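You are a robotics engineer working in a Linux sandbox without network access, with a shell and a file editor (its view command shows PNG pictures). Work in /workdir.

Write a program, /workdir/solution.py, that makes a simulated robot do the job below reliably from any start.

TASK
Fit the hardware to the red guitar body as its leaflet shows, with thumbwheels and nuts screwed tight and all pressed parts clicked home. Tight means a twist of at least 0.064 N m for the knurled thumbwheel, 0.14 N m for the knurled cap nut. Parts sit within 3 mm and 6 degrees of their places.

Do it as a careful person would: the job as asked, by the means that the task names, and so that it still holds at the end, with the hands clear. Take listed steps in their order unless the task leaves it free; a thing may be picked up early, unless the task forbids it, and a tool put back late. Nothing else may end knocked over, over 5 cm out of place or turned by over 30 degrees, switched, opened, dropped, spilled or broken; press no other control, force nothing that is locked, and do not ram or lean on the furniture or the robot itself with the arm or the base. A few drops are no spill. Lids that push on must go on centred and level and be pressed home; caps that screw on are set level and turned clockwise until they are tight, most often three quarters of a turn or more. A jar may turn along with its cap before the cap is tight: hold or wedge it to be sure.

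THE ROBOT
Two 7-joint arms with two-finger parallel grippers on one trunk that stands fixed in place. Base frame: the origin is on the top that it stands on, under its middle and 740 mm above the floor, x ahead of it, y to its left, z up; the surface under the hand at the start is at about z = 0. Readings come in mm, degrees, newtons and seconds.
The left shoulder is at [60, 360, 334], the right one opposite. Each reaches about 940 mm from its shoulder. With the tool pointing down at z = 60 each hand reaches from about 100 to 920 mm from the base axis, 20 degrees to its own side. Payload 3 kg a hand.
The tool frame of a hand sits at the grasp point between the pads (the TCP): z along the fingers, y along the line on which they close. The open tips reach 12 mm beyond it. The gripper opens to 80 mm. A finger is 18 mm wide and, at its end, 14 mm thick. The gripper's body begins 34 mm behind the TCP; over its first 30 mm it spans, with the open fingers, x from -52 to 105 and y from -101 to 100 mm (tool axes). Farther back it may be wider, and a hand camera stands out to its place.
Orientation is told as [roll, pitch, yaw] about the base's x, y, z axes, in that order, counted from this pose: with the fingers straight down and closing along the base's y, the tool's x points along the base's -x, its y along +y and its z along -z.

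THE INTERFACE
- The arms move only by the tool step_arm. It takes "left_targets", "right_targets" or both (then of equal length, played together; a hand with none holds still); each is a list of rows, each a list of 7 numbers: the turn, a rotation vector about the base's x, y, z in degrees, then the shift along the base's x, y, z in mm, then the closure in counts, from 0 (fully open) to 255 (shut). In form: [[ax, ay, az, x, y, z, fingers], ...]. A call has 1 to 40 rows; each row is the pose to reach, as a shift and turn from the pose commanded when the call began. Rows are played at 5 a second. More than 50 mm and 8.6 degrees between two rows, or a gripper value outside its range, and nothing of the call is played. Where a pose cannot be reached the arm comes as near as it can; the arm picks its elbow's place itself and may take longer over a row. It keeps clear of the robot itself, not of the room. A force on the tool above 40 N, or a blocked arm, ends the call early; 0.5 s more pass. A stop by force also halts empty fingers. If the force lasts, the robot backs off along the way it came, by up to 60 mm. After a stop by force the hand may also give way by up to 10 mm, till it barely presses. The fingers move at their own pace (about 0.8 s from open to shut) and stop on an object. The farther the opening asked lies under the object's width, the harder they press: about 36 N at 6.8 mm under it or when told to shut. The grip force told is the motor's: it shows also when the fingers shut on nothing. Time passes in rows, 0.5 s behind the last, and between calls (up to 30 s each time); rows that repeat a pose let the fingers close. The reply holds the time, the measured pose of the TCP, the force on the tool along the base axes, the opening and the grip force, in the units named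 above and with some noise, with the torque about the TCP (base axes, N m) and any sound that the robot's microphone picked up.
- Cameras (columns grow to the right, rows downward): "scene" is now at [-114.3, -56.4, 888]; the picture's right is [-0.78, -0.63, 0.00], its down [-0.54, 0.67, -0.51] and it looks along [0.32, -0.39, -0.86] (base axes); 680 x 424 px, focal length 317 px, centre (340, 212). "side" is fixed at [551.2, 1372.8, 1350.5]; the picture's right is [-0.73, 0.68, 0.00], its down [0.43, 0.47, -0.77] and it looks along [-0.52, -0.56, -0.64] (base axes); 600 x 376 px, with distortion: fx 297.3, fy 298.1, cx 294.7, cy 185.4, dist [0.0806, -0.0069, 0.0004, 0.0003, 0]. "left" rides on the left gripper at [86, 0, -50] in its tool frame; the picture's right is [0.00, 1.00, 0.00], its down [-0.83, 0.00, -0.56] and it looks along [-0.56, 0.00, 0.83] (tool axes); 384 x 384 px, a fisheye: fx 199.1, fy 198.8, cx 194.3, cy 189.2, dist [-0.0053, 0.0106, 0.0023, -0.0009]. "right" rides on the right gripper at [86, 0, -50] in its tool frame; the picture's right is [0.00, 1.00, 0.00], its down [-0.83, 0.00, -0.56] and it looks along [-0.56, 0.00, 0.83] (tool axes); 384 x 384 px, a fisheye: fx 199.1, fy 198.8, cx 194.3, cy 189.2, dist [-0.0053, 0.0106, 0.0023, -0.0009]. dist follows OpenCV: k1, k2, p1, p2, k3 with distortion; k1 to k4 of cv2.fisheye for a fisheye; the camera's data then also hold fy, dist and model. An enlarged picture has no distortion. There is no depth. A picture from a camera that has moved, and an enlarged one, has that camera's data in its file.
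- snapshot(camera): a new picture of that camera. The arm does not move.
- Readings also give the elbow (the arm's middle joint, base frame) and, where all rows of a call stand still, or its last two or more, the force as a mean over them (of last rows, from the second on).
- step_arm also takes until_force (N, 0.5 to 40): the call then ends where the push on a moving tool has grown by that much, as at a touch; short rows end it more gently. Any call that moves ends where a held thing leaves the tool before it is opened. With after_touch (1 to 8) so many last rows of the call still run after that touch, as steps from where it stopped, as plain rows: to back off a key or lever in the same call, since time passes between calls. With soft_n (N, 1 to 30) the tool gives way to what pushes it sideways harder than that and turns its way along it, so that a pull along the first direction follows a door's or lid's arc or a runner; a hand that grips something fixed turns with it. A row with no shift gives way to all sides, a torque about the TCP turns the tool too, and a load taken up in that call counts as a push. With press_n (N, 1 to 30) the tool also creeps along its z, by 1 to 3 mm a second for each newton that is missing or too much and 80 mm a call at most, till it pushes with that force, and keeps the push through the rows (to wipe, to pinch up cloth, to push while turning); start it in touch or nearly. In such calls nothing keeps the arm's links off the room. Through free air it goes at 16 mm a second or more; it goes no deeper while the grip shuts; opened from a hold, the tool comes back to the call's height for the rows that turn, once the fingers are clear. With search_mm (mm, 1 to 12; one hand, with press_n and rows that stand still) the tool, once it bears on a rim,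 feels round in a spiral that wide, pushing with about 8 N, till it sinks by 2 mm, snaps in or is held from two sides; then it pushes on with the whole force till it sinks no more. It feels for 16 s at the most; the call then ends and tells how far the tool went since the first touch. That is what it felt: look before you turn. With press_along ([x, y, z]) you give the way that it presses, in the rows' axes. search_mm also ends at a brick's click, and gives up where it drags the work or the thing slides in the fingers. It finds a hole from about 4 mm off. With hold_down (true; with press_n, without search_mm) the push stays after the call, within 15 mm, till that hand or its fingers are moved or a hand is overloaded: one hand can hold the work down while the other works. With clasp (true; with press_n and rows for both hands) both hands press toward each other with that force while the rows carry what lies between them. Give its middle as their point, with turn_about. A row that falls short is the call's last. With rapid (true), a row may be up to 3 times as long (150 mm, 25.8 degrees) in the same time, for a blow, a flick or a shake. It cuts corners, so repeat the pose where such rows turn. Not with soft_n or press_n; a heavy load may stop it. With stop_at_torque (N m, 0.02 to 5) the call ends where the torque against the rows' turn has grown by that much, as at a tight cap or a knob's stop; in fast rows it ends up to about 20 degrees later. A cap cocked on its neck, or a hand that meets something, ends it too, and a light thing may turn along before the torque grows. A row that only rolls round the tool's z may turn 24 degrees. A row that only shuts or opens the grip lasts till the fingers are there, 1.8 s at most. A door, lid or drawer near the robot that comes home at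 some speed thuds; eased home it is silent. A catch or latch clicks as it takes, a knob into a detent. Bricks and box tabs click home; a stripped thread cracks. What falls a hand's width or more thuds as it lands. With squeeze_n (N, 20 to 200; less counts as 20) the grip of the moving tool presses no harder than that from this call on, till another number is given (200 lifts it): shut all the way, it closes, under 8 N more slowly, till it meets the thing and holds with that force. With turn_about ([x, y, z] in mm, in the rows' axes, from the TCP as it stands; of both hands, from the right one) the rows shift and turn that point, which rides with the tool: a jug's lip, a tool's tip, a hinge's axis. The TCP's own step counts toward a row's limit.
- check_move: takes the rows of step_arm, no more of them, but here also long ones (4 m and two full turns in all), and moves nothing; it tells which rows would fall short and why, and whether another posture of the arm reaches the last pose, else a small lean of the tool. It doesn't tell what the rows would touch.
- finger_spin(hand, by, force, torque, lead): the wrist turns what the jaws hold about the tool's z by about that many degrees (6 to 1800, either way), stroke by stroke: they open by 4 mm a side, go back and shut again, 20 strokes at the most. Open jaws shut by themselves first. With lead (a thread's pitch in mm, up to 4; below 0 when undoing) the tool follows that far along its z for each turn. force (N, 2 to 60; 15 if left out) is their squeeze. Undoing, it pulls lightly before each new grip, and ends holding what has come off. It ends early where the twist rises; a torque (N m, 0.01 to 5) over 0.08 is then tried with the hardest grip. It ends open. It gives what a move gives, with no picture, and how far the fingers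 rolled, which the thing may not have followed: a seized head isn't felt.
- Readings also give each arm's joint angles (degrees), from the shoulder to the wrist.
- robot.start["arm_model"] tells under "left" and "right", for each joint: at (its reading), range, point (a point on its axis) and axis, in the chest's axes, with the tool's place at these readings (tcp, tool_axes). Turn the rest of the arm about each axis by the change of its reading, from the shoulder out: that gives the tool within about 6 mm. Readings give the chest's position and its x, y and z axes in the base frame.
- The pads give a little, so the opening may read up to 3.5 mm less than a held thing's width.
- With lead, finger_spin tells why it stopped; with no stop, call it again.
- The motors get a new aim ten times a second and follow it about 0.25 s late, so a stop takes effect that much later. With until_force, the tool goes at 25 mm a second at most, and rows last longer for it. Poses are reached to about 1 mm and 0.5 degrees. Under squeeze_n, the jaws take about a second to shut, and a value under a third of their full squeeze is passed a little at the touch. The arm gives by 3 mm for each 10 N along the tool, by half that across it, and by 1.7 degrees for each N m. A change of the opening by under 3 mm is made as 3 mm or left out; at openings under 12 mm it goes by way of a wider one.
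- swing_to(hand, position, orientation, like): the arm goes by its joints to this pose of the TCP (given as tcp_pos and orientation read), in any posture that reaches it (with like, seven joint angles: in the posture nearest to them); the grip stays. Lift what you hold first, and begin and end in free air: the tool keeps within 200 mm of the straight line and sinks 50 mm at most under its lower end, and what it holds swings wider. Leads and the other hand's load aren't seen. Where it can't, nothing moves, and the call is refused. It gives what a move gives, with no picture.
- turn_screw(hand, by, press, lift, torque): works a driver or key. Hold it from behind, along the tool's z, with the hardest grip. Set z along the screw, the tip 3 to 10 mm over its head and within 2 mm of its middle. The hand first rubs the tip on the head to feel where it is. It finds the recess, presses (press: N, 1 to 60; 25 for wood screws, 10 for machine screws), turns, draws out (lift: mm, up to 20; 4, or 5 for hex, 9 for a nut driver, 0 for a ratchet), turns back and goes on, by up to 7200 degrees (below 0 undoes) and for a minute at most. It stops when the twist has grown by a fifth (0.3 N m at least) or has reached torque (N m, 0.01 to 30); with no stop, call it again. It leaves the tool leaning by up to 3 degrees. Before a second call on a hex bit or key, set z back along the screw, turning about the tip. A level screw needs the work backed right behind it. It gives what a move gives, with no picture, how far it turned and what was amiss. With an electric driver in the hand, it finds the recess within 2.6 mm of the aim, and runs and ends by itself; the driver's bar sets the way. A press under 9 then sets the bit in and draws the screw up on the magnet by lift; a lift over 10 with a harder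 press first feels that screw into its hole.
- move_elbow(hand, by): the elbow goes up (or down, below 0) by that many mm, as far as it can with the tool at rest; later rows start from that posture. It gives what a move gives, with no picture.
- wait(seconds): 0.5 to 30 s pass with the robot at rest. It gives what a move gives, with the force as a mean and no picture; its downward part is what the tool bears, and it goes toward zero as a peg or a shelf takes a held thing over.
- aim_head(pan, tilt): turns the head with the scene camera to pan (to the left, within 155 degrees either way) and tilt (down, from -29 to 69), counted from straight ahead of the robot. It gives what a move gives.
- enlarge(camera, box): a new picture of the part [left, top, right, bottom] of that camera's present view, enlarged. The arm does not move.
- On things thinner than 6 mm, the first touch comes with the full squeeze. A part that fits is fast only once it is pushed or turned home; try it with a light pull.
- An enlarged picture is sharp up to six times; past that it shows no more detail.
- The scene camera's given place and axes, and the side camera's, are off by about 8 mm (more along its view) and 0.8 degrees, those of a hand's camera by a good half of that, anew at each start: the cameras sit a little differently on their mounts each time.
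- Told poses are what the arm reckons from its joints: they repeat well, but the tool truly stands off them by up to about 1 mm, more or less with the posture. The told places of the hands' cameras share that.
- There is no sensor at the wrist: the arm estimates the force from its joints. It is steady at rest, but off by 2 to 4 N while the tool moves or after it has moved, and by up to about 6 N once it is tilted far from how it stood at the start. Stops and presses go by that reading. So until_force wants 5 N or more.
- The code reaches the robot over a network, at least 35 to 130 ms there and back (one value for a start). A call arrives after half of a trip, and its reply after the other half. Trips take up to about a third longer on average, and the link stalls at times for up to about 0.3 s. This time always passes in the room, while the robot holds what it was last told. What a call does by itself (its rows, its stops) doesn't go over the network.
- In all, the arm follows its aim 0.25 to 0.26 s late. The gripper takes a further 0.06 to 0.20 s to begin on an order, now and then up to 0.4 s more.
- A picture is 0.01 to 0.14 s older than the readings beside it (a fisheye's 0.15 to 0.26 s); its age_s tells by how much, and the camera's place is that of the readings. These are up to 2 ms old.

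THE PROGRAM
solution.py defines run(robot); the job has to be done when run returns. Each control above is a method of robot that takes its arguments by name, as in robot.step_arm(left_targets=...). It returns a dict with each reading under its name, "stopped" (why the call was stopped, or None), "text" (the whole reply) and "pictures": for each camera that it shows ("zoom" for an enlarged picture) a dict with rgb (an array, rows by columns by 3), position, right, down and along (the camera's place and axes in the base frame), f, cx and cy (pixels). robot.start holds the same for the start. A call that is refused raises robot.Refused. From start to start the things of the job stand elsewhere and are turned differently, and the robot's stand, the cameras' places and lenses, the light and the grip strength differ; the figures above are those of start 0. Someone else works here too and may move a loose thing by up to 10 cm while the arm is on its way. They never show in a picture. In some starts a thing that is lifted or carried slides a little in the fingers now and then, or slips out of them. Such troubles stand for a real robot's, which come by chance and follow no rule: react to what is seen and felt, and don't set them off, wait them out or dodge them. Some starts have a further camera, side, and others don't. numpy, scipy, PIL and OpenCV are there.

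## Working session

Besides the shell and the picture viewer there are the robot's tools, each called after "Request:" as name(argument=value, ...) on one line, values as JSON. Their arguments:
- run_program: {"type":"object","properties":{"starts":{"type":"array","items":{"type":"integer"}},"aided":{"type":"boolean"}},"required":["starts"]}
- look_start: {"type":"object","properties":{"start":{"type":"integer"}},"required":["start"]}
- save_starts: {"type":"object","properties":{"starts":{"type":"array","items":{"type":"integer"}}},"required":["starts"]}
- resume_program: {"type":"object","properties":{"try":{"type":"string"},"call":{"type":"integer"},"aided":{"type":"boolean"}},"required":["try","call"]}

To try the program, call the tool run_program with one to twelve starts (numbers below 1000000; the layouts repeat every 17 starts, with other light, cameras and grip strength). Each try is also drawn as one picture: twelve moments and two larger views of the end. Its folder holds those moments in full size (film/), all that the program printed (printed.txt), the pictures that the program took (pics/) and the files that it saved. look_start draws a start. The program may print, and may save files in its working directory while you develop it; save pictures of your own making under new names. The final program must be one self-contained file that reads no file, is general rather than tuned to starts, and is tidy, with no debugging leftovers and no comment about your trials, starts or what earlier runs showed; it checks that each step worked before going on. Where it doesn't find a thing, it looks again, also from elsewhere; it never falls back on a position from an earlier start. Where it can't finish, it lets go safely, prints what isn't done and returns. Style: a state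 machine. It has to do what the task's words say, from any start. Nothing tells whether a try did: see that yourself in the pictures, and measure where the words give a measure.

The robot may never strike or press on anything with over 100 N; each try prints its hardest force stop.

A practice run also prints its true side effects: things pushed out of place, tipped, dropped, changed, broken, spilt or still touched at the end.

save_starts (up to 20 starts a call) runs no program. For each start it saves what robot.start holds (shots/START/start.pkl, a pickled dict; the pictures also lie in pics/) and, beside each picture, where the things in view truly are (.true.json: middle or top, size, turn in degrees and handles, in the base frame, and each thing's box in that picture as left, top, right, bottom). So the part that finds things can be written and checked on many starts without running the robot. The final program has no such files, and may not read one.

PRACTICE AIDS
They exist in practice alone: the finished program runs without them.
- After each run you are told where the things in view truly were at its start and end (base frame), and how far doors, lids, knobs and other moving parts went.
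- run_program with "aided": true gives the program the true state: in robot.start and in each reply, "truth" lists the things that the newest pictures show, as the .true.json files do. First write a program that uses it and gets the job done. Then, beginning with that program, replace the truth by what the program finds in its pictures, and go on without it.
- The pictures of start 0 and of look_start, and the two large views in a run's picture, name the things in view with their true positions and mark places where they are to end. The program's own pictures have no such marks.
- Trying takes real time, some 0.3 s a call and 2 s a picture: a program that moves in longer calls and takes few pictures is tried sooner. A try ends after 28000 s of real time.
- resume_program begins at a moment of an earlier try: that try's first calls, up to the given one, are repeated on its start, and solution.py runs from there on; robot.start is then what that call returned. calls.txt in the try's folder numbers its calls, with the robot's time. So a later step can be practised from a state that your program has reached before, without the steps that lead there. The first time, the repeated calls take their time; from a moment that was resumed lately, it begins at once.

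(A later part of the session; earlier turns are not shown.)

```bash
cd /workdir; cat src/50_arm.py
```

```text
# ---------------------------------------------------------------------------------- the arms

HOVER = 140      # the height of the TCP at which journeys begin and end


class Arm:
    """Plans and makes the moves of one arm, and takes the pictures of its camera."""

    TRAVEL_FLOOR = 88        # all that travels stays above the guitar and what is fitted to it
    JOINT_COST = np.array([1, 1, 1, 1, 0.7, 0.5, 0.25])
    PARKED = {"right": (0, -45, 0, 95, 0, 90, 0), "left": (-62, -40, 0, 145, 0, 75, 0)}

    def __init__(self, robot, side, room):
        self.robot, self.side, self.room = robot, side, room
        self.kinematics = Kinematics(robot.start, side)
        self.foot = self.kinematics.shoulder[:2, 3]
        room.arm_feet.append(self.foot)
        self.lens = robot.start["pictures"][side]
        self.reply = robot.start
        self.error = np.zeros(9)
        self.calibrated = False
        self.other = None
        self.rest = self.joints      # how this arm stands while the other one works
        self.arrival = self.joints   # where its last journey ended
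        self.way = UP                # how the hand gets back up from where it works
        self.closure = 0
        self.settled = True
        self.snapped = False
        self.refused = []
        self.load = np.zeros((0, 3))
        self.skin = np.vstack([box_skin(low, high, 30) for low, high in hand_boxes(80)[1:8]])
        self.random = np.random.default_rng(0)

    def read(self, name):
        return self.reply[f"{self.side}_{name}"]

    @property
    def tool(self):
        roll, pitch, yaw = self.read("orientation")
        return pose(*self.read("tcp_pos"), yaw=yaw, pitch=pitch, roll=roll) @ FINGERS_DOWN

    @property
    def joints(self):
        return np.array(self.read("joint angles"), float)

    # -- planning

    def bulk(self):
        """Centres and radii of balls that cover the arm and its hand at rest."""
        frames = self.kinematics.frames(self.rest)
        hand = carry(frames[0, -1], np.array([(0, -60, -60), (0, 60, -60), (60, 0, -55), (0, 0, -30)]))
        return np.r_[self.kinematics.balls(frames)[0], hand], np.r_[self.kinematics.BALLS[:, 4], [62] * 4]

    def clearance(self, q, travelling=True):
        """How far the arm keeps from the room, the other arm and itself, for each row of joint angles."""
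        frames = self.kinematics.frames(q)
        balls, link, radius = self.kinematics.balls(frames), *self.kinematics.BALLS[:, [0, 4]].T
        hand = carry(frames[:, -1], np.r_[self.skin, self.load])
        points = np.concatenate([balls[:, link > 1], hand], 1)
        radii = np.r_[radius[link > 1], np.zeros(hand.shape[1])]
        outer = np.r_[link[link > 1] > 5, np.ones(hand.shape[1], bool)]
        others, other_radii = self.other.bulk()
        links = radii > 0
        free = [(self.room.distance(points) - radii - np.where(outer, 3, 10) * links)[:, links | travelling].min(1),
                (points[..., 2] - radii - self.TRAVEL_FLOOR)[:, ~outer | travelling].min(1),
                ball_gap(points, radii, others[None], other_radii) - (22 if travelling else 8),
                ball_gap(points[:, outer], radii[outer], balls[:, link < 3], radius[link < 3]),
                ball_gap(balls[:, link == 5], radius[link == 5], balls[:, link < 3], radius[link < 3]) - 20]
        free += [np.linalg.norm((np.atleast_2d(q) - bad) * self.JOINT_COST, axis=1) - 8 for bad in self.refused]
        return np.min(free, 0)

    def plan(self, first, *onward):
        """The best posture at `first` from which the tool can go on through the other poses, and its cost."""
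        postures = self.kinematics.postures(first, 3)
        q = postures = postures[np.abs(postures[:, 4]) < 115]
        if not len(q):
            return None, np.inf
        free, slack = self.clearance(q), self.kinematics.room_to_limits(q)
        for T in onward:
            good = free > 3
            if not good.any():
                return None, np.inf
            postures, free, slack = postures[good], free[good], slack[good]
            q, reached = self.kinematics.follow(q[good], T)
            free = np.minimum(free, np.where(reached, self.clearance(q, travelling=False), -1))
            slack = np.minimum(slack, self.kinematics.room_to_limits(q))
        cost = (0.3 * np.linalg.norm((postures - self.joints) * self.JOINT_COST, axis=1)
                + 0.4 * np.abs(postures[:, [0, 2, 4]]).sum(1)
                + 8 * np.maximum(0, 12 - slack) + 2 * np.maximum(0, 30 - free))
        cost[(free <= 3) | (slack <= 2)] = np.inf
        return (postures[cost.argmin()], cost.min()) if np.isfinite(cost.min()) else (None, np.inf)

    def passable(self, a, b):
        """Whether the joints can go straight from a to b; ends that lie close to something may be left."""
        share = np.linspace(0, 1, 3 + int(np.abs((b - a) * self.JOINT_COST).max() / 2))[:, None]
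        free = self.clearance(a + share * (b - a))
        return (free >= np.minimum(8, min(free[0], free[-1]) - 1)).all()

    def route(self, goal):
        """Postures that lead to the goal: a tree is grown from each end until the two meet."""
        trees = [[[self.joints]], [[goal]]]
        low, high = self.kinematics.low + 6, self.kinematics.high - 6
        meeting = [trees[0][0], trees[1][0]]
        for attempt in range(4000):
            if meeting and self.passable(meeting[0][-1], meeting[1][-1]):
                return self.shorten(meeting[0] + meeting[1][::-1])
            share = self.random.random()
            aim = self.joints + share * (goal - self.joints) + self.random.normal(0, min(90, 12 + attempt / 3), 7)
            aim, meeting = np.clip(aim, low, high), None
            branch = self.nearest(trees[attempt % 2], aim)
            step = aim - branch[-1]
            new = branch[-1] + step * min(1, 45 / np.linalg.norm(step * self.JOINT_COST))
            if self.clearance(new)[0] > 8 and self.passable(branch[-1], new):
                trees[attempt % 2].append(branch + [new])
                meeting = [self.nearest(tree, new) for tree in trees]
        raise Setback(f"the {self.side} arm finds no way")

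    def nearest(self, tree, q):
        return tree[np.linalg.norm((np.array([branch[-1] for branch in tree]) - q) * self.JOINT_COST, axis=1).argmin()]

    def shorten(self, path):
        short = [path[0]]
        while len(path) > 1:
            far = next(k for k in range(len(path) - 1, 0, -1) if k == 1 or self.passable(path[0], path[k]))
            path = path[far:]
            short.append(path[0])
        return short

    # -- moving

    def call(self, name, **arguments):
        try:
            self.reply = getattr(self.robot, name)(**arguments)
        except self.robot.Refused as refusal:
            raise Setback(f"{name} was refused: {refusal}")
        self.settled = name == "wait"
        self.snapped |= "snap" in self.reply["text"].partition("heard")[2]
        return self.reply["stopped"]

    def settle(self):
        if not self.settled:
            self.call("wait", seconds=0.5)

    def swing(self, q):
        """One stage of a journey, in halves if need be; False if the robot will not take that posture."""
        T = self.kinematics.frames(q)[0, -1] @ FINGERS_DOWN
        angles = Rotation.from_matrix(T[:3, :3]).as_euler("xyz", degrees=True)
        try:
            stopped = self.call("swing_to", hand=self.side, position=T[:3, 3].tolist(), orientation=angles.tolist(),
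                                like=q.tolist())
        except Setback:
            if np.abs(q - self.joints).max() > 12:
                return self.swing((self.joints + q) / 2) and self.swing(q)
            self.refused.append(q)
            return False
        if stopped:
            raise Setback(f"the swing was stopped: {stopped}")
        return np.abs(self.joints - q).max() < 30

    def travel(self, goal):
        """Swings to a posture through free air, in stages short enough to stay on the checked path."""
        for _ in range(6):
            if self.clearance(goal)[0] < 0:
                break
            path, stages = self.route(goal), []
            for a, b in zip(path, path[1:]):
                stages += list(np.linspace(a, b, 2 + int(np.abs((b - a) * self.JOINT_COST).max() / 45))[1:])
            if all(self.swing(q) for q in stages):
                self.refused, self.arrival, self.way = [], goal, UP
                return self.settle()
        raise Setback(f"the {self.side} arm cannot swing there")

    def go(self, *choices):
        """Travels to the first of these tool poses that the arm can take; False if there is none."""
        for T in choices:
            posture, _ = self.plan(T)
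            if posture is not None:
                self.travel(posture)
                return True
        return False

    def park(self):
        self.rest = np.array(self.PARKED[self.side], float)
        self.travel(self.rest)

    def rows(self, target, pace, start=None):
        start = self.tool if start is None else start
        step = np.r_[turn_between(start, target), target[:3, 3] - start[:3, 3]]
        count = int(np.ceil(max(np.linalg.norm(step[3:]) / pace, np.linalg.norm(step[:3]) / 7, 1)))
        return [[*(step * k / count).tolist(), self.closure] for k in range(1, count + 1)]

    def play(self, rows, **options):
        return self.call("step_arm", **{f"{self.side}_targets": rows}, **options)

    def move(self, target, pace=30, **options):
        """Moves the tool in a straight line at `pace` mm a row; returns why it stopped, if it did."""
        while True:
            rows = self.rows(target, pace)
            stopped = self.play(rows[:40], **options)
            if stopped or len(rows) <= 40:
                return stopped

    def glide(self, target, pace=30):
        """A straight move that has to get there untouched."""
        stopped = self.move(target, pace)
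        if stopped or np.linalg.norm(self.tool[:3, 3] - target[:3, 3]) > 12:
            raise Setback(f"the move fell short: {stopped or 'out of reach'}")

    def ease(self, target, pace=30, within=0.25):
        """Moves the tool to a pose and takes up what the motors fall short by."""
        for _ in range(4):
            self.settle()
            if (np.linalg.norm(self.tool[:3, 3] - target[:3, 3]) < 4 * within
                    and max(apart(self.tool, target), np.linalg.norm(turn_between(self.tool, target))) < within):
                break
            self.glide(target, pace)

    def rise(self, height=HOVER):
        """Draws the hand back up; if the arm cannot do that in a straight line, to where its last journey ended."""
        if self.tool[2, 3] < height - 1:
            stopped = self.move(pose(*(height - self.tool[2, 3]) * self.way) @ self.tool, pace=15)
            if stopped or (self.tool[2, 3] < height - 12 and not self.swing(self.arrival)):
                raise Setback(f"the hand does not get up: {stopped or 'out of reach'}")

    def press(self, force, rows=8, **options):
        return self.play([[0, 0, 0, 0, 0, 0, self.closure]] * rows, press_n=force, **options)

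    def relax(self):
        """Takes back the push that is left after a touch or a press."""
        self.settle()
        if self.read("ft_force")[2] > 6:
            self.move(raised(self.tool, 0.3 * (self.read("ft_force")[2] - 2)), pace=3)

    def set_gap(self, gap):
        self.closure = int(np.clip(round(255 * (1 - gap / 80)), 0, 255))
        self.play([[0, 0, 0, 0, 0, 0, self.closure]])

    # -- looking

    def look(self, point, half):
        """A picture that reaches about `half` mm round a point."""
        self.settle()
        local = carry(inverse(self.tool @ CAMERA @ twist(self.error[:6])), np.array(point, float))
        corners = (local[:2] + half * np.linalg.norm(local) / local[2] * np.array([(-1, -1), (-1, 1), (1, -1), (1, 1)]))
        off_axis = np.linalg.norm(corners, axis=1, keepdims=True)
        pixels = self.lens["f"] * unit(corners) * np.arctan2(off_axis, local[2]) + (self.lens["cx"], self.lens["cy"])
        size = self.lens["rgb"].shape[0]
        side = int(np.clip(np.ptp(pixels, axis=0).mean(), size / 6, size))
        left, top = np.clip(np.round(pixels.mean(0) - side / 2), 0, size - side).astype(int).tolist()
        reply = self.robot.enlarge(camera=self.side, box=[left, top, left + side, top + side])
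        return View(reply["pictures"]["zoom"], self.error, self.read("finger_gap"))

    def in_sight(self, q, point):
        """Whether the camera sees a point past the room and both arms."""
        frames = self.kinematics.frames(q)
        eye = (frames[0, -1] @ CAMERA)[:3, 3]
        ray = (eye + np.linspace(0.1, 0.9, 17)[:, None] * (point - eye))[None]
        own = self.kinematics.BALLS[:, 0] < 5
        others, radii = self.other.bulk()
        return min(self.room.distance(ray).min() + 10, ball_gap(ray, np.zeros(17), others[None], radii)[0],
                   ball_gap(ray, np.zeros(17), self.kinematics.balls(frames)[:, own], self.kinematics.BALLS[own, 4])[0]) > 0

    def face(self, point, distance, yaws=range(-135, 181, 45), slants=(0, 15, 30, 45)):
        """Takes the camera to where it looks down on a point, as steeply as it can; False if it cannot."""
        point, best, chosen = np.array(point, float), np.inf, None
        for slant in slants:
            for yaw, bearing in itertools.product(yaws, range(0, 360, 45) if slant else [0]):
                if 4 * slant >= best:
                    break
                ray = pose(yaw=bearing, pitch=slant)[:3, 2]
                aim = twist((0, 0, 0, *(slant * np.cross(UP, ray) / max(np.hypot(*ray[:2]), 1e-9))))
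                camera = aim @ pose(yaw=yaw, pitch=24) @ FINGERS_DOWN @ CAMERA
                camera[:3, 3] = point + distance * ray
                q, cost = self.plan(camera @ inverse(CAMERA))
                cost += 4 * slant
                if cost < best and self.in_sight(q, point):
                    best, chosen = cost, q
        if chosen is not None:
            self.travel(chosen)
        return chosen is not None


def ball_gap(points, radii, centres, centre_radii):
    """The least gap between two sets of balls, for each row."""
    square = dot(points, points)[:, :, None] + dot(centres, centres)[:, None] - 2 * points @ np.swapaxes(centres, 1, 2)
    return (np.sqrt(np.maximum(square, 0)) - radii[:, None] - centre_radii).min((1, 2))
```

```bash
cd /workdir; cat src/60_grasp.py
```

```text
# ---------------------------------------------------------------------------------- choosing grasps

@dataclass
class Grasp:
    """A way to take a part, or with `push` a way to nudge it: the tool's pose in the part's frame, and its opening.

    A nudge meets the part's side or, as a `drag`, its crown. The arm and its posture are filled in once it is chosen.
    """
    grip: Grip
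    tool: np.ndarray
    gap: float
    cost: float
    push: np.ndarray = None
    drag: bool = False
    arm: Arm = None
    posture: np.ndarray = None


def way_out(room, tools):
    """The tool's shift for each mm that it rises: straight up, but near an arm's foot also outward, along the pads."""
    offsets = tools[..., None, :2, 3] - room.arm_feet
    distances = np.linalg.norm(offsets, axis=-1, keepdims=True)
    outward = (offsets / distances * (distances < 270)).sum(-2)
    along = unit(tools[..., :2, 0])
    slope = np.maximum(0.35, dot(outward, tools[..., :2, 2]) / tools[..., 2, 2])
    sideways = (slope * dot(outward, along))[..., None] * along
    return np.concatenate([sideways, np.ones_like(sideways[..., :1])], -1)


def backed(room, tools, height):
    """Tool poses, drawn back on their way out by a height."""
    tools = tools.copy()
    tools[..., :3, 3] += np.asarray(height)[..., None] * way_out(room, tools)
    return tools


def way_in(room, tools):
    """The poses from the end of a journey down to the tool's pose."""
    return [backed(room, tools, np.maximum(HOVER - tools[..., 2, 3], 45)), backed(room, tools, 35), tools]


def crowding(clearance):
    return np.where(clearance > 0.5, 8, 60) * np.maximum(0, 6 - clearance) ** 2


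def bite(grip, tool):
    """How far into the pads a grip's faces reach, for a tool pose in the grip's frame."""
    x, _, z = ((grip.face - tool[:3, 3]) @ tool[:3, :3]).T
    return np.minimum(9 - np.abs(x), 12 - z).max()


def make_grasp(grip, turn, x, tips, skew=0.0, pitch=0.0, aside=0.0):
    """The grasp at a grip with the hand turned, shifted along the faces, skewed and pitched.

    A hand that stands `aside` opens wider, and draws the part to its middle as it shuts.
    """
    height = tips + 4 * np.cos(np.radians(pitch)) + 9 * abs(np.sin(np.radians(pitch)))
    tool = pose(x, 0, height, yaw=skew, pitch=pitch) @ pose(z=8) @ FINGERS_DOWN
    gap = np.clip((grip.width + 18 * abs(np.sin(np.radians(skew)))) / np.cos(np.radians(skew)) + 7, 14, 80)
    aside = np.clip(aside, gap / 2 - 40, 40 - gap / 2)
    cost = 2 * abs(x) + 0.08 * pitch ** 2 + 0.25 * skew ** 2 + 3 * abs(aside) + 25 * max(0, 5.5 - bite(grip, tool)) ** 2.5
    return Grasp(grip, grip.frame @ pose(yaw=turn) @ tool @ pose(y=aside), gap + 2 * abs(aside), cost)


FINGERTIP = box_skin(np.array((-9, 0, 12)), np.array((9, 14.5, 12)), 1.5)


def make_nudge(kind, drag, bearing, length, yaw, pitch, roll, opening, x, y):
    """A stroke with one fingertip, or with both if the `opening` is small; its sign tells which finger.

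    A drag meets the part's crown at x, y; a push comes x across the part's middle, at the height y.
    """
    gap = min(abs(opening), 80) * (abs(opening) > 45)
    tips = (FINGERTIP + (0, gap / 2, 0)) * (1, np.sign(opening), 1) if gap else FINGERTIP * (1, 2, 1) - (0, 14.5, 0)
    tool, stroke = pose(yaw=yaw, pitch=pitch, roll=roll) @ FINGERS_DOWN, pose(yaw=bearing)
    tips = carry(tool, tips)
    shift = -np.r_[tips[:, :2].mean(0), tips[:, 2].min()]
    if drag:
        shift += (x * (kind.crown.length / 2 + 8), y * (kind.crown.width / 2 + 8), 0)
        outside = np.maximum(kind.crown.distance(tips + shift) + 2, 0)
        nearest = np.argmin(100 * outside + tips[:, 2] + 0.01 * tips @ stroke[:3, 0])
        contact = tips[nearest] + shift
        shift[2] += kind.crown.top - contact[2]
        tipping = kind.body.distance(contact + 0.5 * kind.crown.top * stroke[:3, 0])
        cost = 60 + 150 * outside[nearest] + 40 * max(0, tipping + 1) + 10 * contact[2]
    else:
        shift += 12 * x * stroke[:3, 1] + (1.2 + abs(y) * (kind.body.top - 3.7)) * UP
        along, across, height = ((tips + shift) @ stroke[:3, :3]).T
        off_middle = np.abs(across + np.array([[-2.5], [0], [2.5]])) / kind.radius
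        ahead = along + kind.radius * np.sqrt(1 - np.minimum(off_middle, 1) ** 2)
        ahead -= 100 * np.maximum(off_middle - 0.95, 0) + 100 * np.maximum(height - kind.body.top + 2.2, 0)
        glance = off_middle[range(3), ahead.argmax(1)].mean()
        length = min(length, 6 + 7 / (glance + 0.02))
        shift -= (max(ahead[1].max(), along.min()) + 3) * stroke[:3, 0]
        cost = 400 * glance ** 2 + 4 * shift[2] + 150 * max(0, height.min() - kind.body.top + 3)
    tool[:3, 3] = shift
    return Grasp(None, tool, gap, cost + 0.06 * (pitch ** 2 + roll ** 2), push=(length + 3 * (not drag)) * stroke[:3, 0], drag=drag)


def cheapest(arm, options, tries=60):
    """Of (cost, tool pose, item) options, the one that the arm does best: its whole cost, posture and item."""
    best, tried = (np.inf, None, None), []
    for cost, tool, item in sorted(options, key=lambda option: option[0]):
        if cost + 40 > best[0] or len(tried) > tries:
            break
        if any(np.abs(tool - other)[:3, :3].max() < 0.06 and apart(tool, other) < 5 for other in tried):
            continue
        posture, effort = arm.plan(*way_in(arm.room, tool))
        tried.append(tool)
        if cost + effort < best[0]:
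            best = cost + effort, posture, item
    return best


class Approach:
    """Finds the best way to get at a part among its surroundings."""

    def __init__(self, arms, room, part, random):
        self.arms, self.room, self.part, self.random = arms, room, part, random
        self.relief = Relief(room, part.pose[:3, 3], part)

    def best_of(self, arm, grasps, surcharge=0):
        options = [(grasp.cost, self.part.pose @ grasp.tool, grasp) for grasp in grasps if grasp.cost < 1200]
        cost, posture, grasp = cheapest(arm, options)
        return replace(grasp or Grasp(None, None, 0, 0), cost=cost + surcharge, arm=arm, posture=posture)

    def to_fit(self):
        """The best grasp for fitting the part; its cost is infinite if there is none."""
        return self.best_of(self.arms[0], self.square(self.arms[0]))

    def to_move(self):
        """The best grasp or nudge for getting the part to a better place."""
        best, (right, left) = self.to_fit(), self.arms
        for surcharge, arm, draw in ((0, right, self.slanted), (100, left, self.slanted),
                                     (300, right, self.nudges), (400, left, self.nudges)):
            if best.cost > surcharge + 150:
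                best = min(best, self.best_of(arm, draw(arm), surcharge), key=lambda grasp: grasp.cost)
        return best

    def elbow_room(self, tool, gap):
        """The shortest shift that frees the held part and the fingers from what they touch, or lie under."""
        rim = carry(self.part.pose, at_height(self.part.kind.body.outline()[0], self.part.kind.body.top))
        shifts = ground_grid((0, 0), 8, 2, 0).reshape(-1, 3)
        free = np.minimum(self.relief.distance(rim + shifts[:, None]).min(1),
                          self.relief.clearance(np.array([pose(*shift) for shift in shifts]) @ tool, gap))
        return shifts[np.argmax(np.minimum(free, 2) - 0.2 * np.linalg.norm(shifts, axis=1))]

    def hardship(self, arms, tools, gaps, part):
        """What tool poses cost for passing things narrowly, for being out of reach and for having been tried in vain."""
        hover, near, _ = way_in(self.room, tools)
        clearance = self.relief.clearance(tools, gaps, part)
        slanted = (np.linalg.norm(near[:, :2, 3] - tools[:, :2, 3], axis=1) > 1) & (clearance > 0)
        if slanted.any():
            passing = self.relief.clearance((tools + 0.7 * (near - tools))[slanted], gaps[slanted])
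            clearance[slanted] = np.minimum(clearance[slanted], passing)
        reach = np.max([np.minimum(arm.kinematics.reach(tools), arm.kinematics.reach(hover)) for arm in arms], 0)
        cost = crowding(clearance) + crowding(reach + 3)
        for place, tried in self.room.tried:
            if apart(place, self.part.pose) < 4:
                cost += 200 * np.exp(-np.square(tools - tried)[:, :3, :3].sum((1, 2)) / 0.1)
        return cost

    def weigh(self, arms, grasps, part):
        """Adds to each grasp's cost what its surroundings make it cost, also by hiding the part from the camera."""
        tools = part.pose @ np.array([grasp.tool for grasp in grasps])
        gaps, widths = np.array([(grasp.gap, grasp.grip.width) for grasp in grasps]).T
        top = carry(part.pose, part.kind.body.top * UP)
        eyes = (backed(self.room, tools, 40) @ CAMERA)[:, None, :3, 3]
        blind = self.relief.distance(top + np.arange(10, 90, 8)[:, None] * unit(eyes - top)).min(1) < 0
        costs = self.hardship(arms, tools, gaps, part) + crowding(self.relief.finger_clearance(tools, widths) + 4)
        for grasp, cost in zip(grasps, costs + 70 * blind):
            grasp.cost += cost
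        return grasps

    def square(self, arm):
        """The grasps that serve to fit the part."""
        kind, lowest = self.part.kind, 0.9 - self.part.pose[2, 3]
        grasps = [replace(make_grasp(grip, turn, x, max(grip.tips, lowest)), cost=2 * abs(x))
                  for grip in kind.grips if grip.tips is not None
                  for turn in range(0, 360, 180 if kind.symmetry else 10) for x in {0, grip.near, -grip.near}]
        return self.weigh([arm], grasps, self.part)

    def breed(self, first, spread, make, brood=250):
        """Draws values about the first ones, then again and again about the best; keeps one for each way of the hand."""
        means, best = first, {}
        for narrowing in (1, *np.geomspace(0.5, 0.02, 11)):
            values = means + narrowing * spread * self.random.normal(size=means.shape)
            for row, grasp in zip(values, make(values)):
                way = tuple(np.round(grasp.tool[:2, :3] * (0, 3, 6)).ravel())
                if way not in best or grasp.cost < best[way][0].cost:
                    best[way] = grasp, row
            ranked = sorted(best.values(), key=lambda entry: entry[0].cost)
            means = np.resize([row for _, row in ranked[:int(8 + 60 * narrowing)]], (brood, len(spread)))
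        return [grasp for grasp, _ in ranked]

    def slanted(self, arm):
        """Grasps for a tight place."""
        kind = self.part.kind

        def make(index, turn, x, rise, skew, pitch, aside):
            grip = kind.grips[int(index)]
            tips = grip.foot + 1 + np.clip(rise, 0, 1) * (grip.top - grip.foot - 3)
            skew = np.clip(skew, -40, 40) * min(1, grip.length / grip.width)
            return make_grasp(grip, turn, x * (grip.length + 14), tips, skew, np.clip(pitch, -56, 56),
                              aside - np.clip(aside, -10, 10))

        first = np.array([(k % len(kind.grips), 180 * self.random.integers(2), 0, 0.3, 0, 0, 0) for k in range(1000)])
        spread = np.array([0, 120 * (not kind.symmetry), 0.3, 0.4, 18, 25, 20])
        return self.breed(first, spread, lambda values: self.weigh([arm], [make(*row) for row in values], self.part))

    @cached_property
    def way_to_go(self):
        """A plan that tells how far the part has to slide from each cell till it lies in the open."""
        centre, room = self.part.pose[:3, 3], self.room
        grid = ground_grid(centre, 300, 3, centre[2] + 1)
        free = Relief(room, centre, self.part, cell=1).distance(grid, floor=False) - self.part.kind.body.width / 2
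        in_the_open = (free > 35) & (room.distance(grid + 60 * UP) > 90) & (room.from_feet(grid) > 130)
        step = np.float32(np.where(free > -3, 3 + np.clip(6 - free, 0, 6), 300))
        far = np.float32(~in_the_open) * 1e4
        for _ in range(140):
            straight, diagonal = (cv2.erode(far, cv2.getStructuringElement(shape, (3, 3)))
                                  for shape in (cv2.MORPH_CROSS, cv2.MORPH_RECT))
            far = np.minimum(far, np.minimum(straight + step, diagonal + 1.41 * step))
        return far

    def nudges(self, arm):
        """Strokes along a free way that bring the part nearer to the open."""
        part, kind = self.part, self.part.kind
        rim = carry(part.pose, at_height(kind.body.outline(4)[0], 2))
        touching = min(self.relief.distance(rim).min(), 2)

        def make(values):
            values = np.clip(values, (0, -np.inf, 6, -np.inf, -45, -25, -90, -1.2, -1), (1, np.inf, 90, np.inf, 45, 25, 90, 1.2, 1))
            nudges = [make_nudge(kind, *row) for row in values]
            tools, gaps = part.pose @ np.array([nudge.tool for nudge in nudges]), np.array([nudge.gap for nudge in nudges])
            strokes = np.array([nudge.push for nudge in nudges]) @ part.pose[:3, :3].T
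            slides = strokes - 3 * unit(strokes) * (1 - values[:, :1])
            gains = self.way_to_go[100, 100] - pick(self.way_to_go, 100 + slides[:, 1::-1] / 3)[:, 0]
            free = self.relief.distance(rim + slides[:, None] * np.linspace(0.1, 1, 7)[:, None, None, None]).min((0, 2))
            costs = (np.array([nudge.cost for nudge in nudges]) + 3000 / np.maximum(gains, 2) + 10 * np.maximum(0, 2 - gains)
                     + 100 * np.maximum(0, touching - 0.7 - free))
            worst = self.hardship([arm], tools, gaps, part)
            for share in (1, 0.5, 0.25, 0.75):
                hopeful = costs + worst < 2500
                if hopeful.any():
                    moved = tools[hopeful]
                    moved[:, :3, 3] += share * strokes[hopeful]
                    worst[hopeful] = np.maximum(worst[hopeful], self.hardship([arm], moved, gaps[hopeful], None))
            for nudge, cost in zip(nudges, costs + worst):
                nudge.cost = cost
            return nudges

        ways = [drag for drag, fit in ((0, kind in (THUMBWHEEL, CAP_NUT, KNOB)), (1, kind.crown)) if fit]
        spread = np.array([0, 120, 25, 120, 16, 8, 60, 0.5, 0.5])
        return [nudge for drag in ways for nudge in
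                self.breed(np.tile((drag, 0, 25, 0, 0, 0, 0, 0, 0), (3000, 1)), spread, make, 500)]


def choose_spot(arm, fitting_arm, room, part, held, gap):
    """A roomy place on the mat to set a part down: the posture above it and the part's pose there."""
    centre = carry(room.guitar, np.array([0.0, 60, -GUITAR_TOP]))
    relief, kind = Relief(room, centre, part, cell=2), part.kind
    spots = ground_grid(centre, (330, 420), 15, 1).reshape(-1, 3)
    room_around = np.minimum(relief.distance(spots, floor=False), room.distance(spots + 150 * UP) - 40) - kind.radius
    reach, own_reach = (np.linalg.norm(spots[:, :2] - one.foot, axis=1) for one in (fitting_arm, arm))
    costs = (3 * np.maximum(0, 75 - room_around) + 3 * np.maximum(0, np.abs(reach - 520) - 190)
             + 0.08 * np.linalg.norm(spots - part.pose[:3, 3], axis=1))
    costs[(room_around < 12) | (np.abs(own_reach - 520) > 240)] = np.inf
    square = make_grasp(kind.grips[0], 0, 0, max(kind.grips[0].tips, 1)).tool
    options, taken = [], []
    for k in np.argsort(costs)[:400]:
        if np.isfinite(costs[k]) and len(taken) < 14 and all(np.linalg.norm(spots[k] - spot) > 55 for spot in taken):
            taken.append(spots[k])
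            poses = pose(*spots[k, :2]) @ offsets(yaw=range(0, 360, 30))
            clearance = np.minimum(relief.clearance(poses @ inverse(held), gap),
                                   relief.clearance(poses @ square, gap))
            options += [(costs[k] + crowding(free - 4), T @ inverse(held), T) for T, free in zip(poses, clearance) if free > 1]
    return cheapest(arm, options)[1:]
```

```bash
cd /workdir; sed -n 1,290p src/70_job.py
```

```text
# ---------------------------------------------------------------------------------- the job

State = Enum("State", "START FIND_GUITAR SURVEY SIGHT SEEK CHOOSE PLAN LOCATE NUDGE PICK SET_DOWN CARRY INSERT SNAP RELEASE "
                      "SCREW PRESS CHECK RECOVER FINISH DONE")


class Job:
    """The state machine. Each state is the method of its name and returns the next state.

    The right arm fits each part from a square grasp. A part that lies too awkwardly for that is a chore:
    either arm first moves it into the open.
    """

    PATIENCE = 30        # strikes that one seat may cost
    COMFORTABLE = 350    # the highest cost of a grasp with which a part is fitted

    def __init__(self, robot):
        self.room, self.seats = Room(), leaflet()
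        self.arms = self.right, self.left = Arm(robot, "right", self.room), Arm(robot, "left", self.room)
        self.right.other, self.left.other = self.left, self.right
        self.arm = self.right
        self.random = np.random.default_rng(0)
        self.chores = []             # the last one is done first
        self.strikes = self.surveys = 0
        self.part = self.grasp = None
        self.held = None             # the part's pose in the tool frame, while it is in the hand
        self.first_sight = None      # that pose as the hand's camera saw it after the grip, and how sure that was
        self.place = None            # the seat's pose as the part is turned to go in, in the guitar's frame
        self.guitar = None           # the guitar's pose as it was last seen from close above the seat
        self.inserted = False        # whether the part has been let go in its seat
        self.fast = False            # whether it has been felt to be home or tight
        self.reworks = 0             # how often it has been pressed or screwed since

    @property
    def seat(self):
        """The first seat of the leaflet that is still empty."""
        return next((seat for seat in self.seats if not seat.done), None)

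    @property
    def wanted(self):
        return Counter(seat.kind for seat in self.seats if not seat.done)

    def run(self):
        state = State.START
        while state is not State.DONE:
            try:
                following = getattr(self, state.name.lower())()
            except Setback as setback:
                print(f"{state.name}{f' ({self.part.kind.name})' if self.part else ''}: {setback}")
                self.strikes += 1
                following = State.DONE if state is State.FINISH else State.RECOVER
            state = State.FINISH if self.strikes > self.PATIENCE and following is not State.DONE else following

    # -- finding things

    def start(self):
        """Takes the left hand up and out of the way."""
        T = self.left.tool
        T[0, 3], T[2, 3] = min(T[0, 3], 400), 420
        self.left.move(T)
        self.left.park()
        self.right.rest = np.array(Arm.PARKED["right"], float)
        return State.FIND_GUITAR

    def find_guitar(self):
        for x, y, z in ((400, -300, 380), (380, -80, 420), (340, -420, 450), (400, 150, 420)):
            if self.arm.go(pose(x, y, z, pitch=24) @ FINGERS_DOWN):
                view = self.arm.look((x - 20, y, GUITAR_TOP), 450)
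                rough = spot_guitar(view)
                if rough is not None:
                    self.room.guitar, _, _ = fit_guitar([view], GUITAR_CAVITIES, rough, self.arm.error)
                    self.calibrate(self.arm, [view])
                    return State.SURVEY
        raise Setback("the guitar is not in sight")

    def survey(self):
        """Looks over the whole bench for the parts that are still to be fitted, each time from other places."""
        room, self.part = self.room, None
        self.take_up(self.right)
        self.arm.set_gap(80)
        shift = ((0, 0, 0), (-60, 80, 0), (45, 130, 0))[self.surveys % 3]
        views = [self.arm.look(point, 140) for point in self.viewpoints() + shift if self.arm.face(point, 380)]
        centre, half = carry(room.guitar, np.array([-35.0, 110, 0])), (400, 565)
        sightings = find_parts(views, room, centre, half, self.wanted)
        if self.surveys:
            sightings += find_parts(views, room, centre, half, {self.seat.kind: 2}, (0, GUITAR_TOP))
        fitted = [part for part in room.parts if part.fitted]
        room.parts = fitted + sift(sightings + [replace(part, score=0) for part in room.loose], self.wanted, fitted)
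        room.clutter = find_clutter(views, room, centre, half)
        self.chores = [part for kind in reversed(self.wanted) for part in room.loose
                       if part.kind is kind and self.will_be_awkward(part)]
        self.surveys += 1
        return State.CHOOSE

    def sight(self):
        """Looks at the part from close above."""
        place = self.part.pose[:3, 3]
        self.arm.set_gap(80)
        if self.arm.face(place, 240):
            view = self.arm.look(place, self.part.kind.radius + 50)
            if self.find_again([view], 45, [place[2]]):
                self.part.sighted = True
                return State.CHOOSE
        return State.SEEK

    def seek(self):
        """Looks from several sides round the place where the part was."""
        part, former, views = self.part, self.part.pose, []
        self.take_up(self.right)
        self.arm.set_gap(80)
        nearest = sorted(self.viewpoints(), key=lambda point: abs(np.linalg.norm(point[:2] - former[:2, 3]) - 120))
        for point in (former[:3, 3], *nearest[:4]):
            if self.arm.face(point, 380):
                views.append(self.arm.look((point + former[:3, 3]) / 2, 170))
                if len(views) > 1 and self.find_again(views, 190, {former[2, 3], part.kind.rest, 0, GUITAR_TOP}):
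                    part.sighted = apart(part.pose, former) < 10
                    return State.CHOOSE
        self.room.parts.remove(part)
        self.strikes += 3
        return State.SURVEY

    # -- choosing what to do

    def choose(self):
        """Takes on the next chore, or else the part for the next seat that is easiest to get."""
        self.chores = [part for part in self.chores if part.tries <= 10]
        self.part = self.chores[-1] if self.chores else None
        if self.part:
            return State.PLAN if self.part.sighted else State.SIGHT
        if not self.seat:
            return State.FINISH
        options = [(Approach(self.arms, self.room, part, self.random).to_fit(), part)
                   for part in self.room.loose if part.kind is self.seat.kind]
        if not options:
            print(f"The {self.seat.kind.name} has not been found.")
            self.strikes += 7
            return State.SURVEY
        self.grasp, self.part = min(options, key=lambda option: (option[0].cost, option[1].tries))
        if self.grasp.cost < self.COMFORTABLE + 20 * self.strikes:
            return State.LOCATE
        self.part.tries = min(self.part.tries, 5)
        self.chores.append(self.part)
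        self.strikes += 3
        return State.CHOOSE

    def plan(self):
        """Finds a way to move an awkward part. If there is none, its nearest neighbour has to go first."""
        part = self.part
        part.tries += 1
        self.grasp = Approach(self.arms, self.room, part, self.random).to_move()
        if np.isfinite(self.grasp.cost):
            return State.LOCATE
        gaps = {other: other.kind.body.distance(carry(inverse(other.pose) @ part.pose, part.kind.probes)).min()
                for other in self.room.loose if not other.tries and other not in self.chores}
        if min(gaps.values(), default=np.inf) < 80:
            self.chores.append(min(gaps, key=gaps.get))
        else:
            part.tries += 3
        return State.CHOOSE

    def locate(self):
        """Goes above the part and finds exactly where it lies."""
        arm, part = self.grasp.arm, self.part
        self.room.tried.append((part.pose, part.pose @ self.grasp.tool))
        self.take_up(arm)
        arm.travel(self.grasp.posture)
        arm.set_gap(self.grasp.gap)
        arm.way = way_out(self.room, part.pose @ self.grasp.tool)
        views = self.look_closer([])
        arm.glide(backed(self.room, part.pose @ self.grasp.tool, 35))
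        self.look_closer(views)
        part.sighted = False
        return State.PICK if self.grasp.push is None else State.NUDGE

    # -- moving parts

    def nudge(self):
        """Pushes or drags the part out of its corner."""
        arm, part = self.arm, self.part
        stroke = pose(*part.pose[:3, :3] @ self.grasp.push)
        if self.reach_down(3 * self.grasp.drag) > 2:
            raise Setback("the hand did not get down to it")
        start = arm.tool
        if self.grasp.drag:
            arm.move(raised(start, -5), pace=1.5, until_force=7)
            arm.play(arm.rows(arm.tool, 3) * 2 + arm.rows(stroke @ arm.tool, 3), press_n=5, press_along=[0, 0, -1])
        else:
            arm.move(stroke @ start, pace=5, until_force=12)
            arm.move(pose(*-2 * unit(stroke[:3, 3])) @ arm.tool)
        part.pose = pose(*(arm.tool - start)[:2, 3]) @ part.pose
        arm.way = way_out(self.room, arm.tool)
        arm.rise()
        return State.SIGHT

    def pick(self):
        arm, part, grasp = self.arm, self.part, self.grasp
        if self.reach_down() > 2 and not (self.chores and bite(grasp.grip, inverse(part.pose @ grasp.grip.frame) @ arm.tool) > 2.5):
            raise Setback("the hand did not get down to it")
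        arm.set_gap(0)
        if not self.is_holding():
            raise Setback(f"the fingers shut to {arm.read('finger_gap')} mm")
        self.held = gripped(part, grasp.grip, arm.tool)
        self.first_sight = self.see_held(self.held)
        arm.load = carry(self.held, np.vstack([at_height(part.kind.body.outline(25)[0], z) for z in (0, part.kind.height)]))
        aside = Approach(self.arms, self.room, part, self.random).elbow_room(arm.tool, grasp.grip.width)
        if aside.any():
            arm.move(pose(*aside) @ arm.tool, pace=3, until_force=12)
        arm.rise(max(HOVER, arm.tool[2, 3] + 45))
        return State.SET_DOWN if self.chores else State.CARRY

    def set_down(self):
        """Puts the part in a roomy place, from where it can be taken squarely."""
        arm, part, gap = self.arm, self.part, max(14, self.grasp.grip.width + 7)
        posture, spot = choose_spot(arm, self.right, self.room, part, self.held, gap)
        if spot is None:
            self.held = inverse(self.grasp.tool)
            raise Setback("there is no free place for it as it lies in the fingers")
        arm.travel(posture)
        self.follow_slide()
        arm.glide(raised(spot @ inverse(self.held), 9))
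        arm.move(raised(spot @ inverse(self.held), -1.5), pace=1.5, until_force=8)
        self.let_go(gap)
        part.pose = spot
        self.chores = [chore for chore in self.chores if chore is not part]
        arm.rise()
        return State.CHOOSE

    def carry(self):
        """Brings the part above its seat, turned so that the hand has the most room there."""
        arm, seat = self.arm, self.seat
        places = seat.pose @ offsets(yaw=seat.kind.turns(15))
        tools = self.room.guitar @ raised(places, seat.catch) @ inverse(self.held)
        relief = Relief(self.room, (self.room.guitar @ seat.pose)[:3, 3], self.part)
        costs = crowding(relief.clearance(raised(tools, 1), self.grasp.grip.width + 4))
        _, posture, self.place = cheapest(arm, list(zip(costs, tools, places)))
        if posture is None or lean(tools[0] @ FINGERS_DOWN) > 8:
            self.chores.append(self.part)
            raise Setback("it cannot be fitted as it lies in the fingers")
        arm.travel(posture)
        self.guitar = self.room.guitar
        return State.INSERT

    # -- fitting parts

    def insert(self):
        """Lines the part up by eye and lowers it till it rests."""
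        arm, seat = self.arm, self.seat
        arm.ease(raised(self.seated_tool(), seat.entry + 12), within=0.6)
        if not self.follow_slide():
            raise Setback("it has shifted in the fingers")
        self.see_guitar()
        seated = self.seated_tool()
        arm.ease(raised(seated, seat.entry + 3), pace=10)
        arm.snapped = False
        arm.move(raised(seated, max(-3, GUITAR_TOP + 12.7 - seated[2, 3])), pace=1.5, until_force=9)
        highest = seat.catch + min(2.5, (seat.entry - seat.catch) / 2)
        if self.height() > highest and self.is_holding():
            arm.press(8, rows=5, search_mm=4)
        if self.height() > highest or not self.is_holding():
            raise Setback(f"it sticks {self.height():.1f} mm above its seat")
        return State.SNAP if seat.press and seat.kind is not RING else State.RELEASE

    def snap(self):
        """Pushes the held part home."""
        for force in (12, 20, 27):
            if not self.arm.snapped:
                self.arm.press(force)
        return State.RELEASE

    def release(self):
        seat = self.seat
        self.let_go(max(12.5, self.grasp.grip.width + (8 if seat.torque else 4)))
        self.part.pose, self.inserted, self.reworks = self.room.guitar @ self.place, True, 0
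        self.fast = self.arm.snapped if seat.press else not seat.torque
        return State.CHECK if self.fast else State.SCREW if seat.torque else State.PRESS

    def screw(self):
        """Spins the wheel or nut down its thread till it is tight. One that has bound too high is first undone a turn."""
        arm, seat, grip = self.arm, self.seat, self.grasp.grip
        axis = pose(*(self.guitar @ seat.pose)[:3, 3] + (grip.tips + 13.5) * UP)
        self.reworks += 1
        if arm.tool[2, 3] > axis[2, 3] + 20:
            arm.set_gap(grip.width + 8)
            self.come_above(axis, 30, 22)
        for by in [-360] * self.fast + [810] * 5:
            wind_up = np.clip(arm.joints[6] + 45 + 70 * np.sign(by), -170, 170)
            arm.ease(axis @ pose(yaw=heading(arm.tool @ FINGERS_DOWN) + wind_up) @ FINGERS_DOWN, pace=8, within=0.5)
            stopped = arm.call("finger_spin", hand=arm.side, by=by, force=30, torque=seat.torque * (1 if by > 0 else 2),
```

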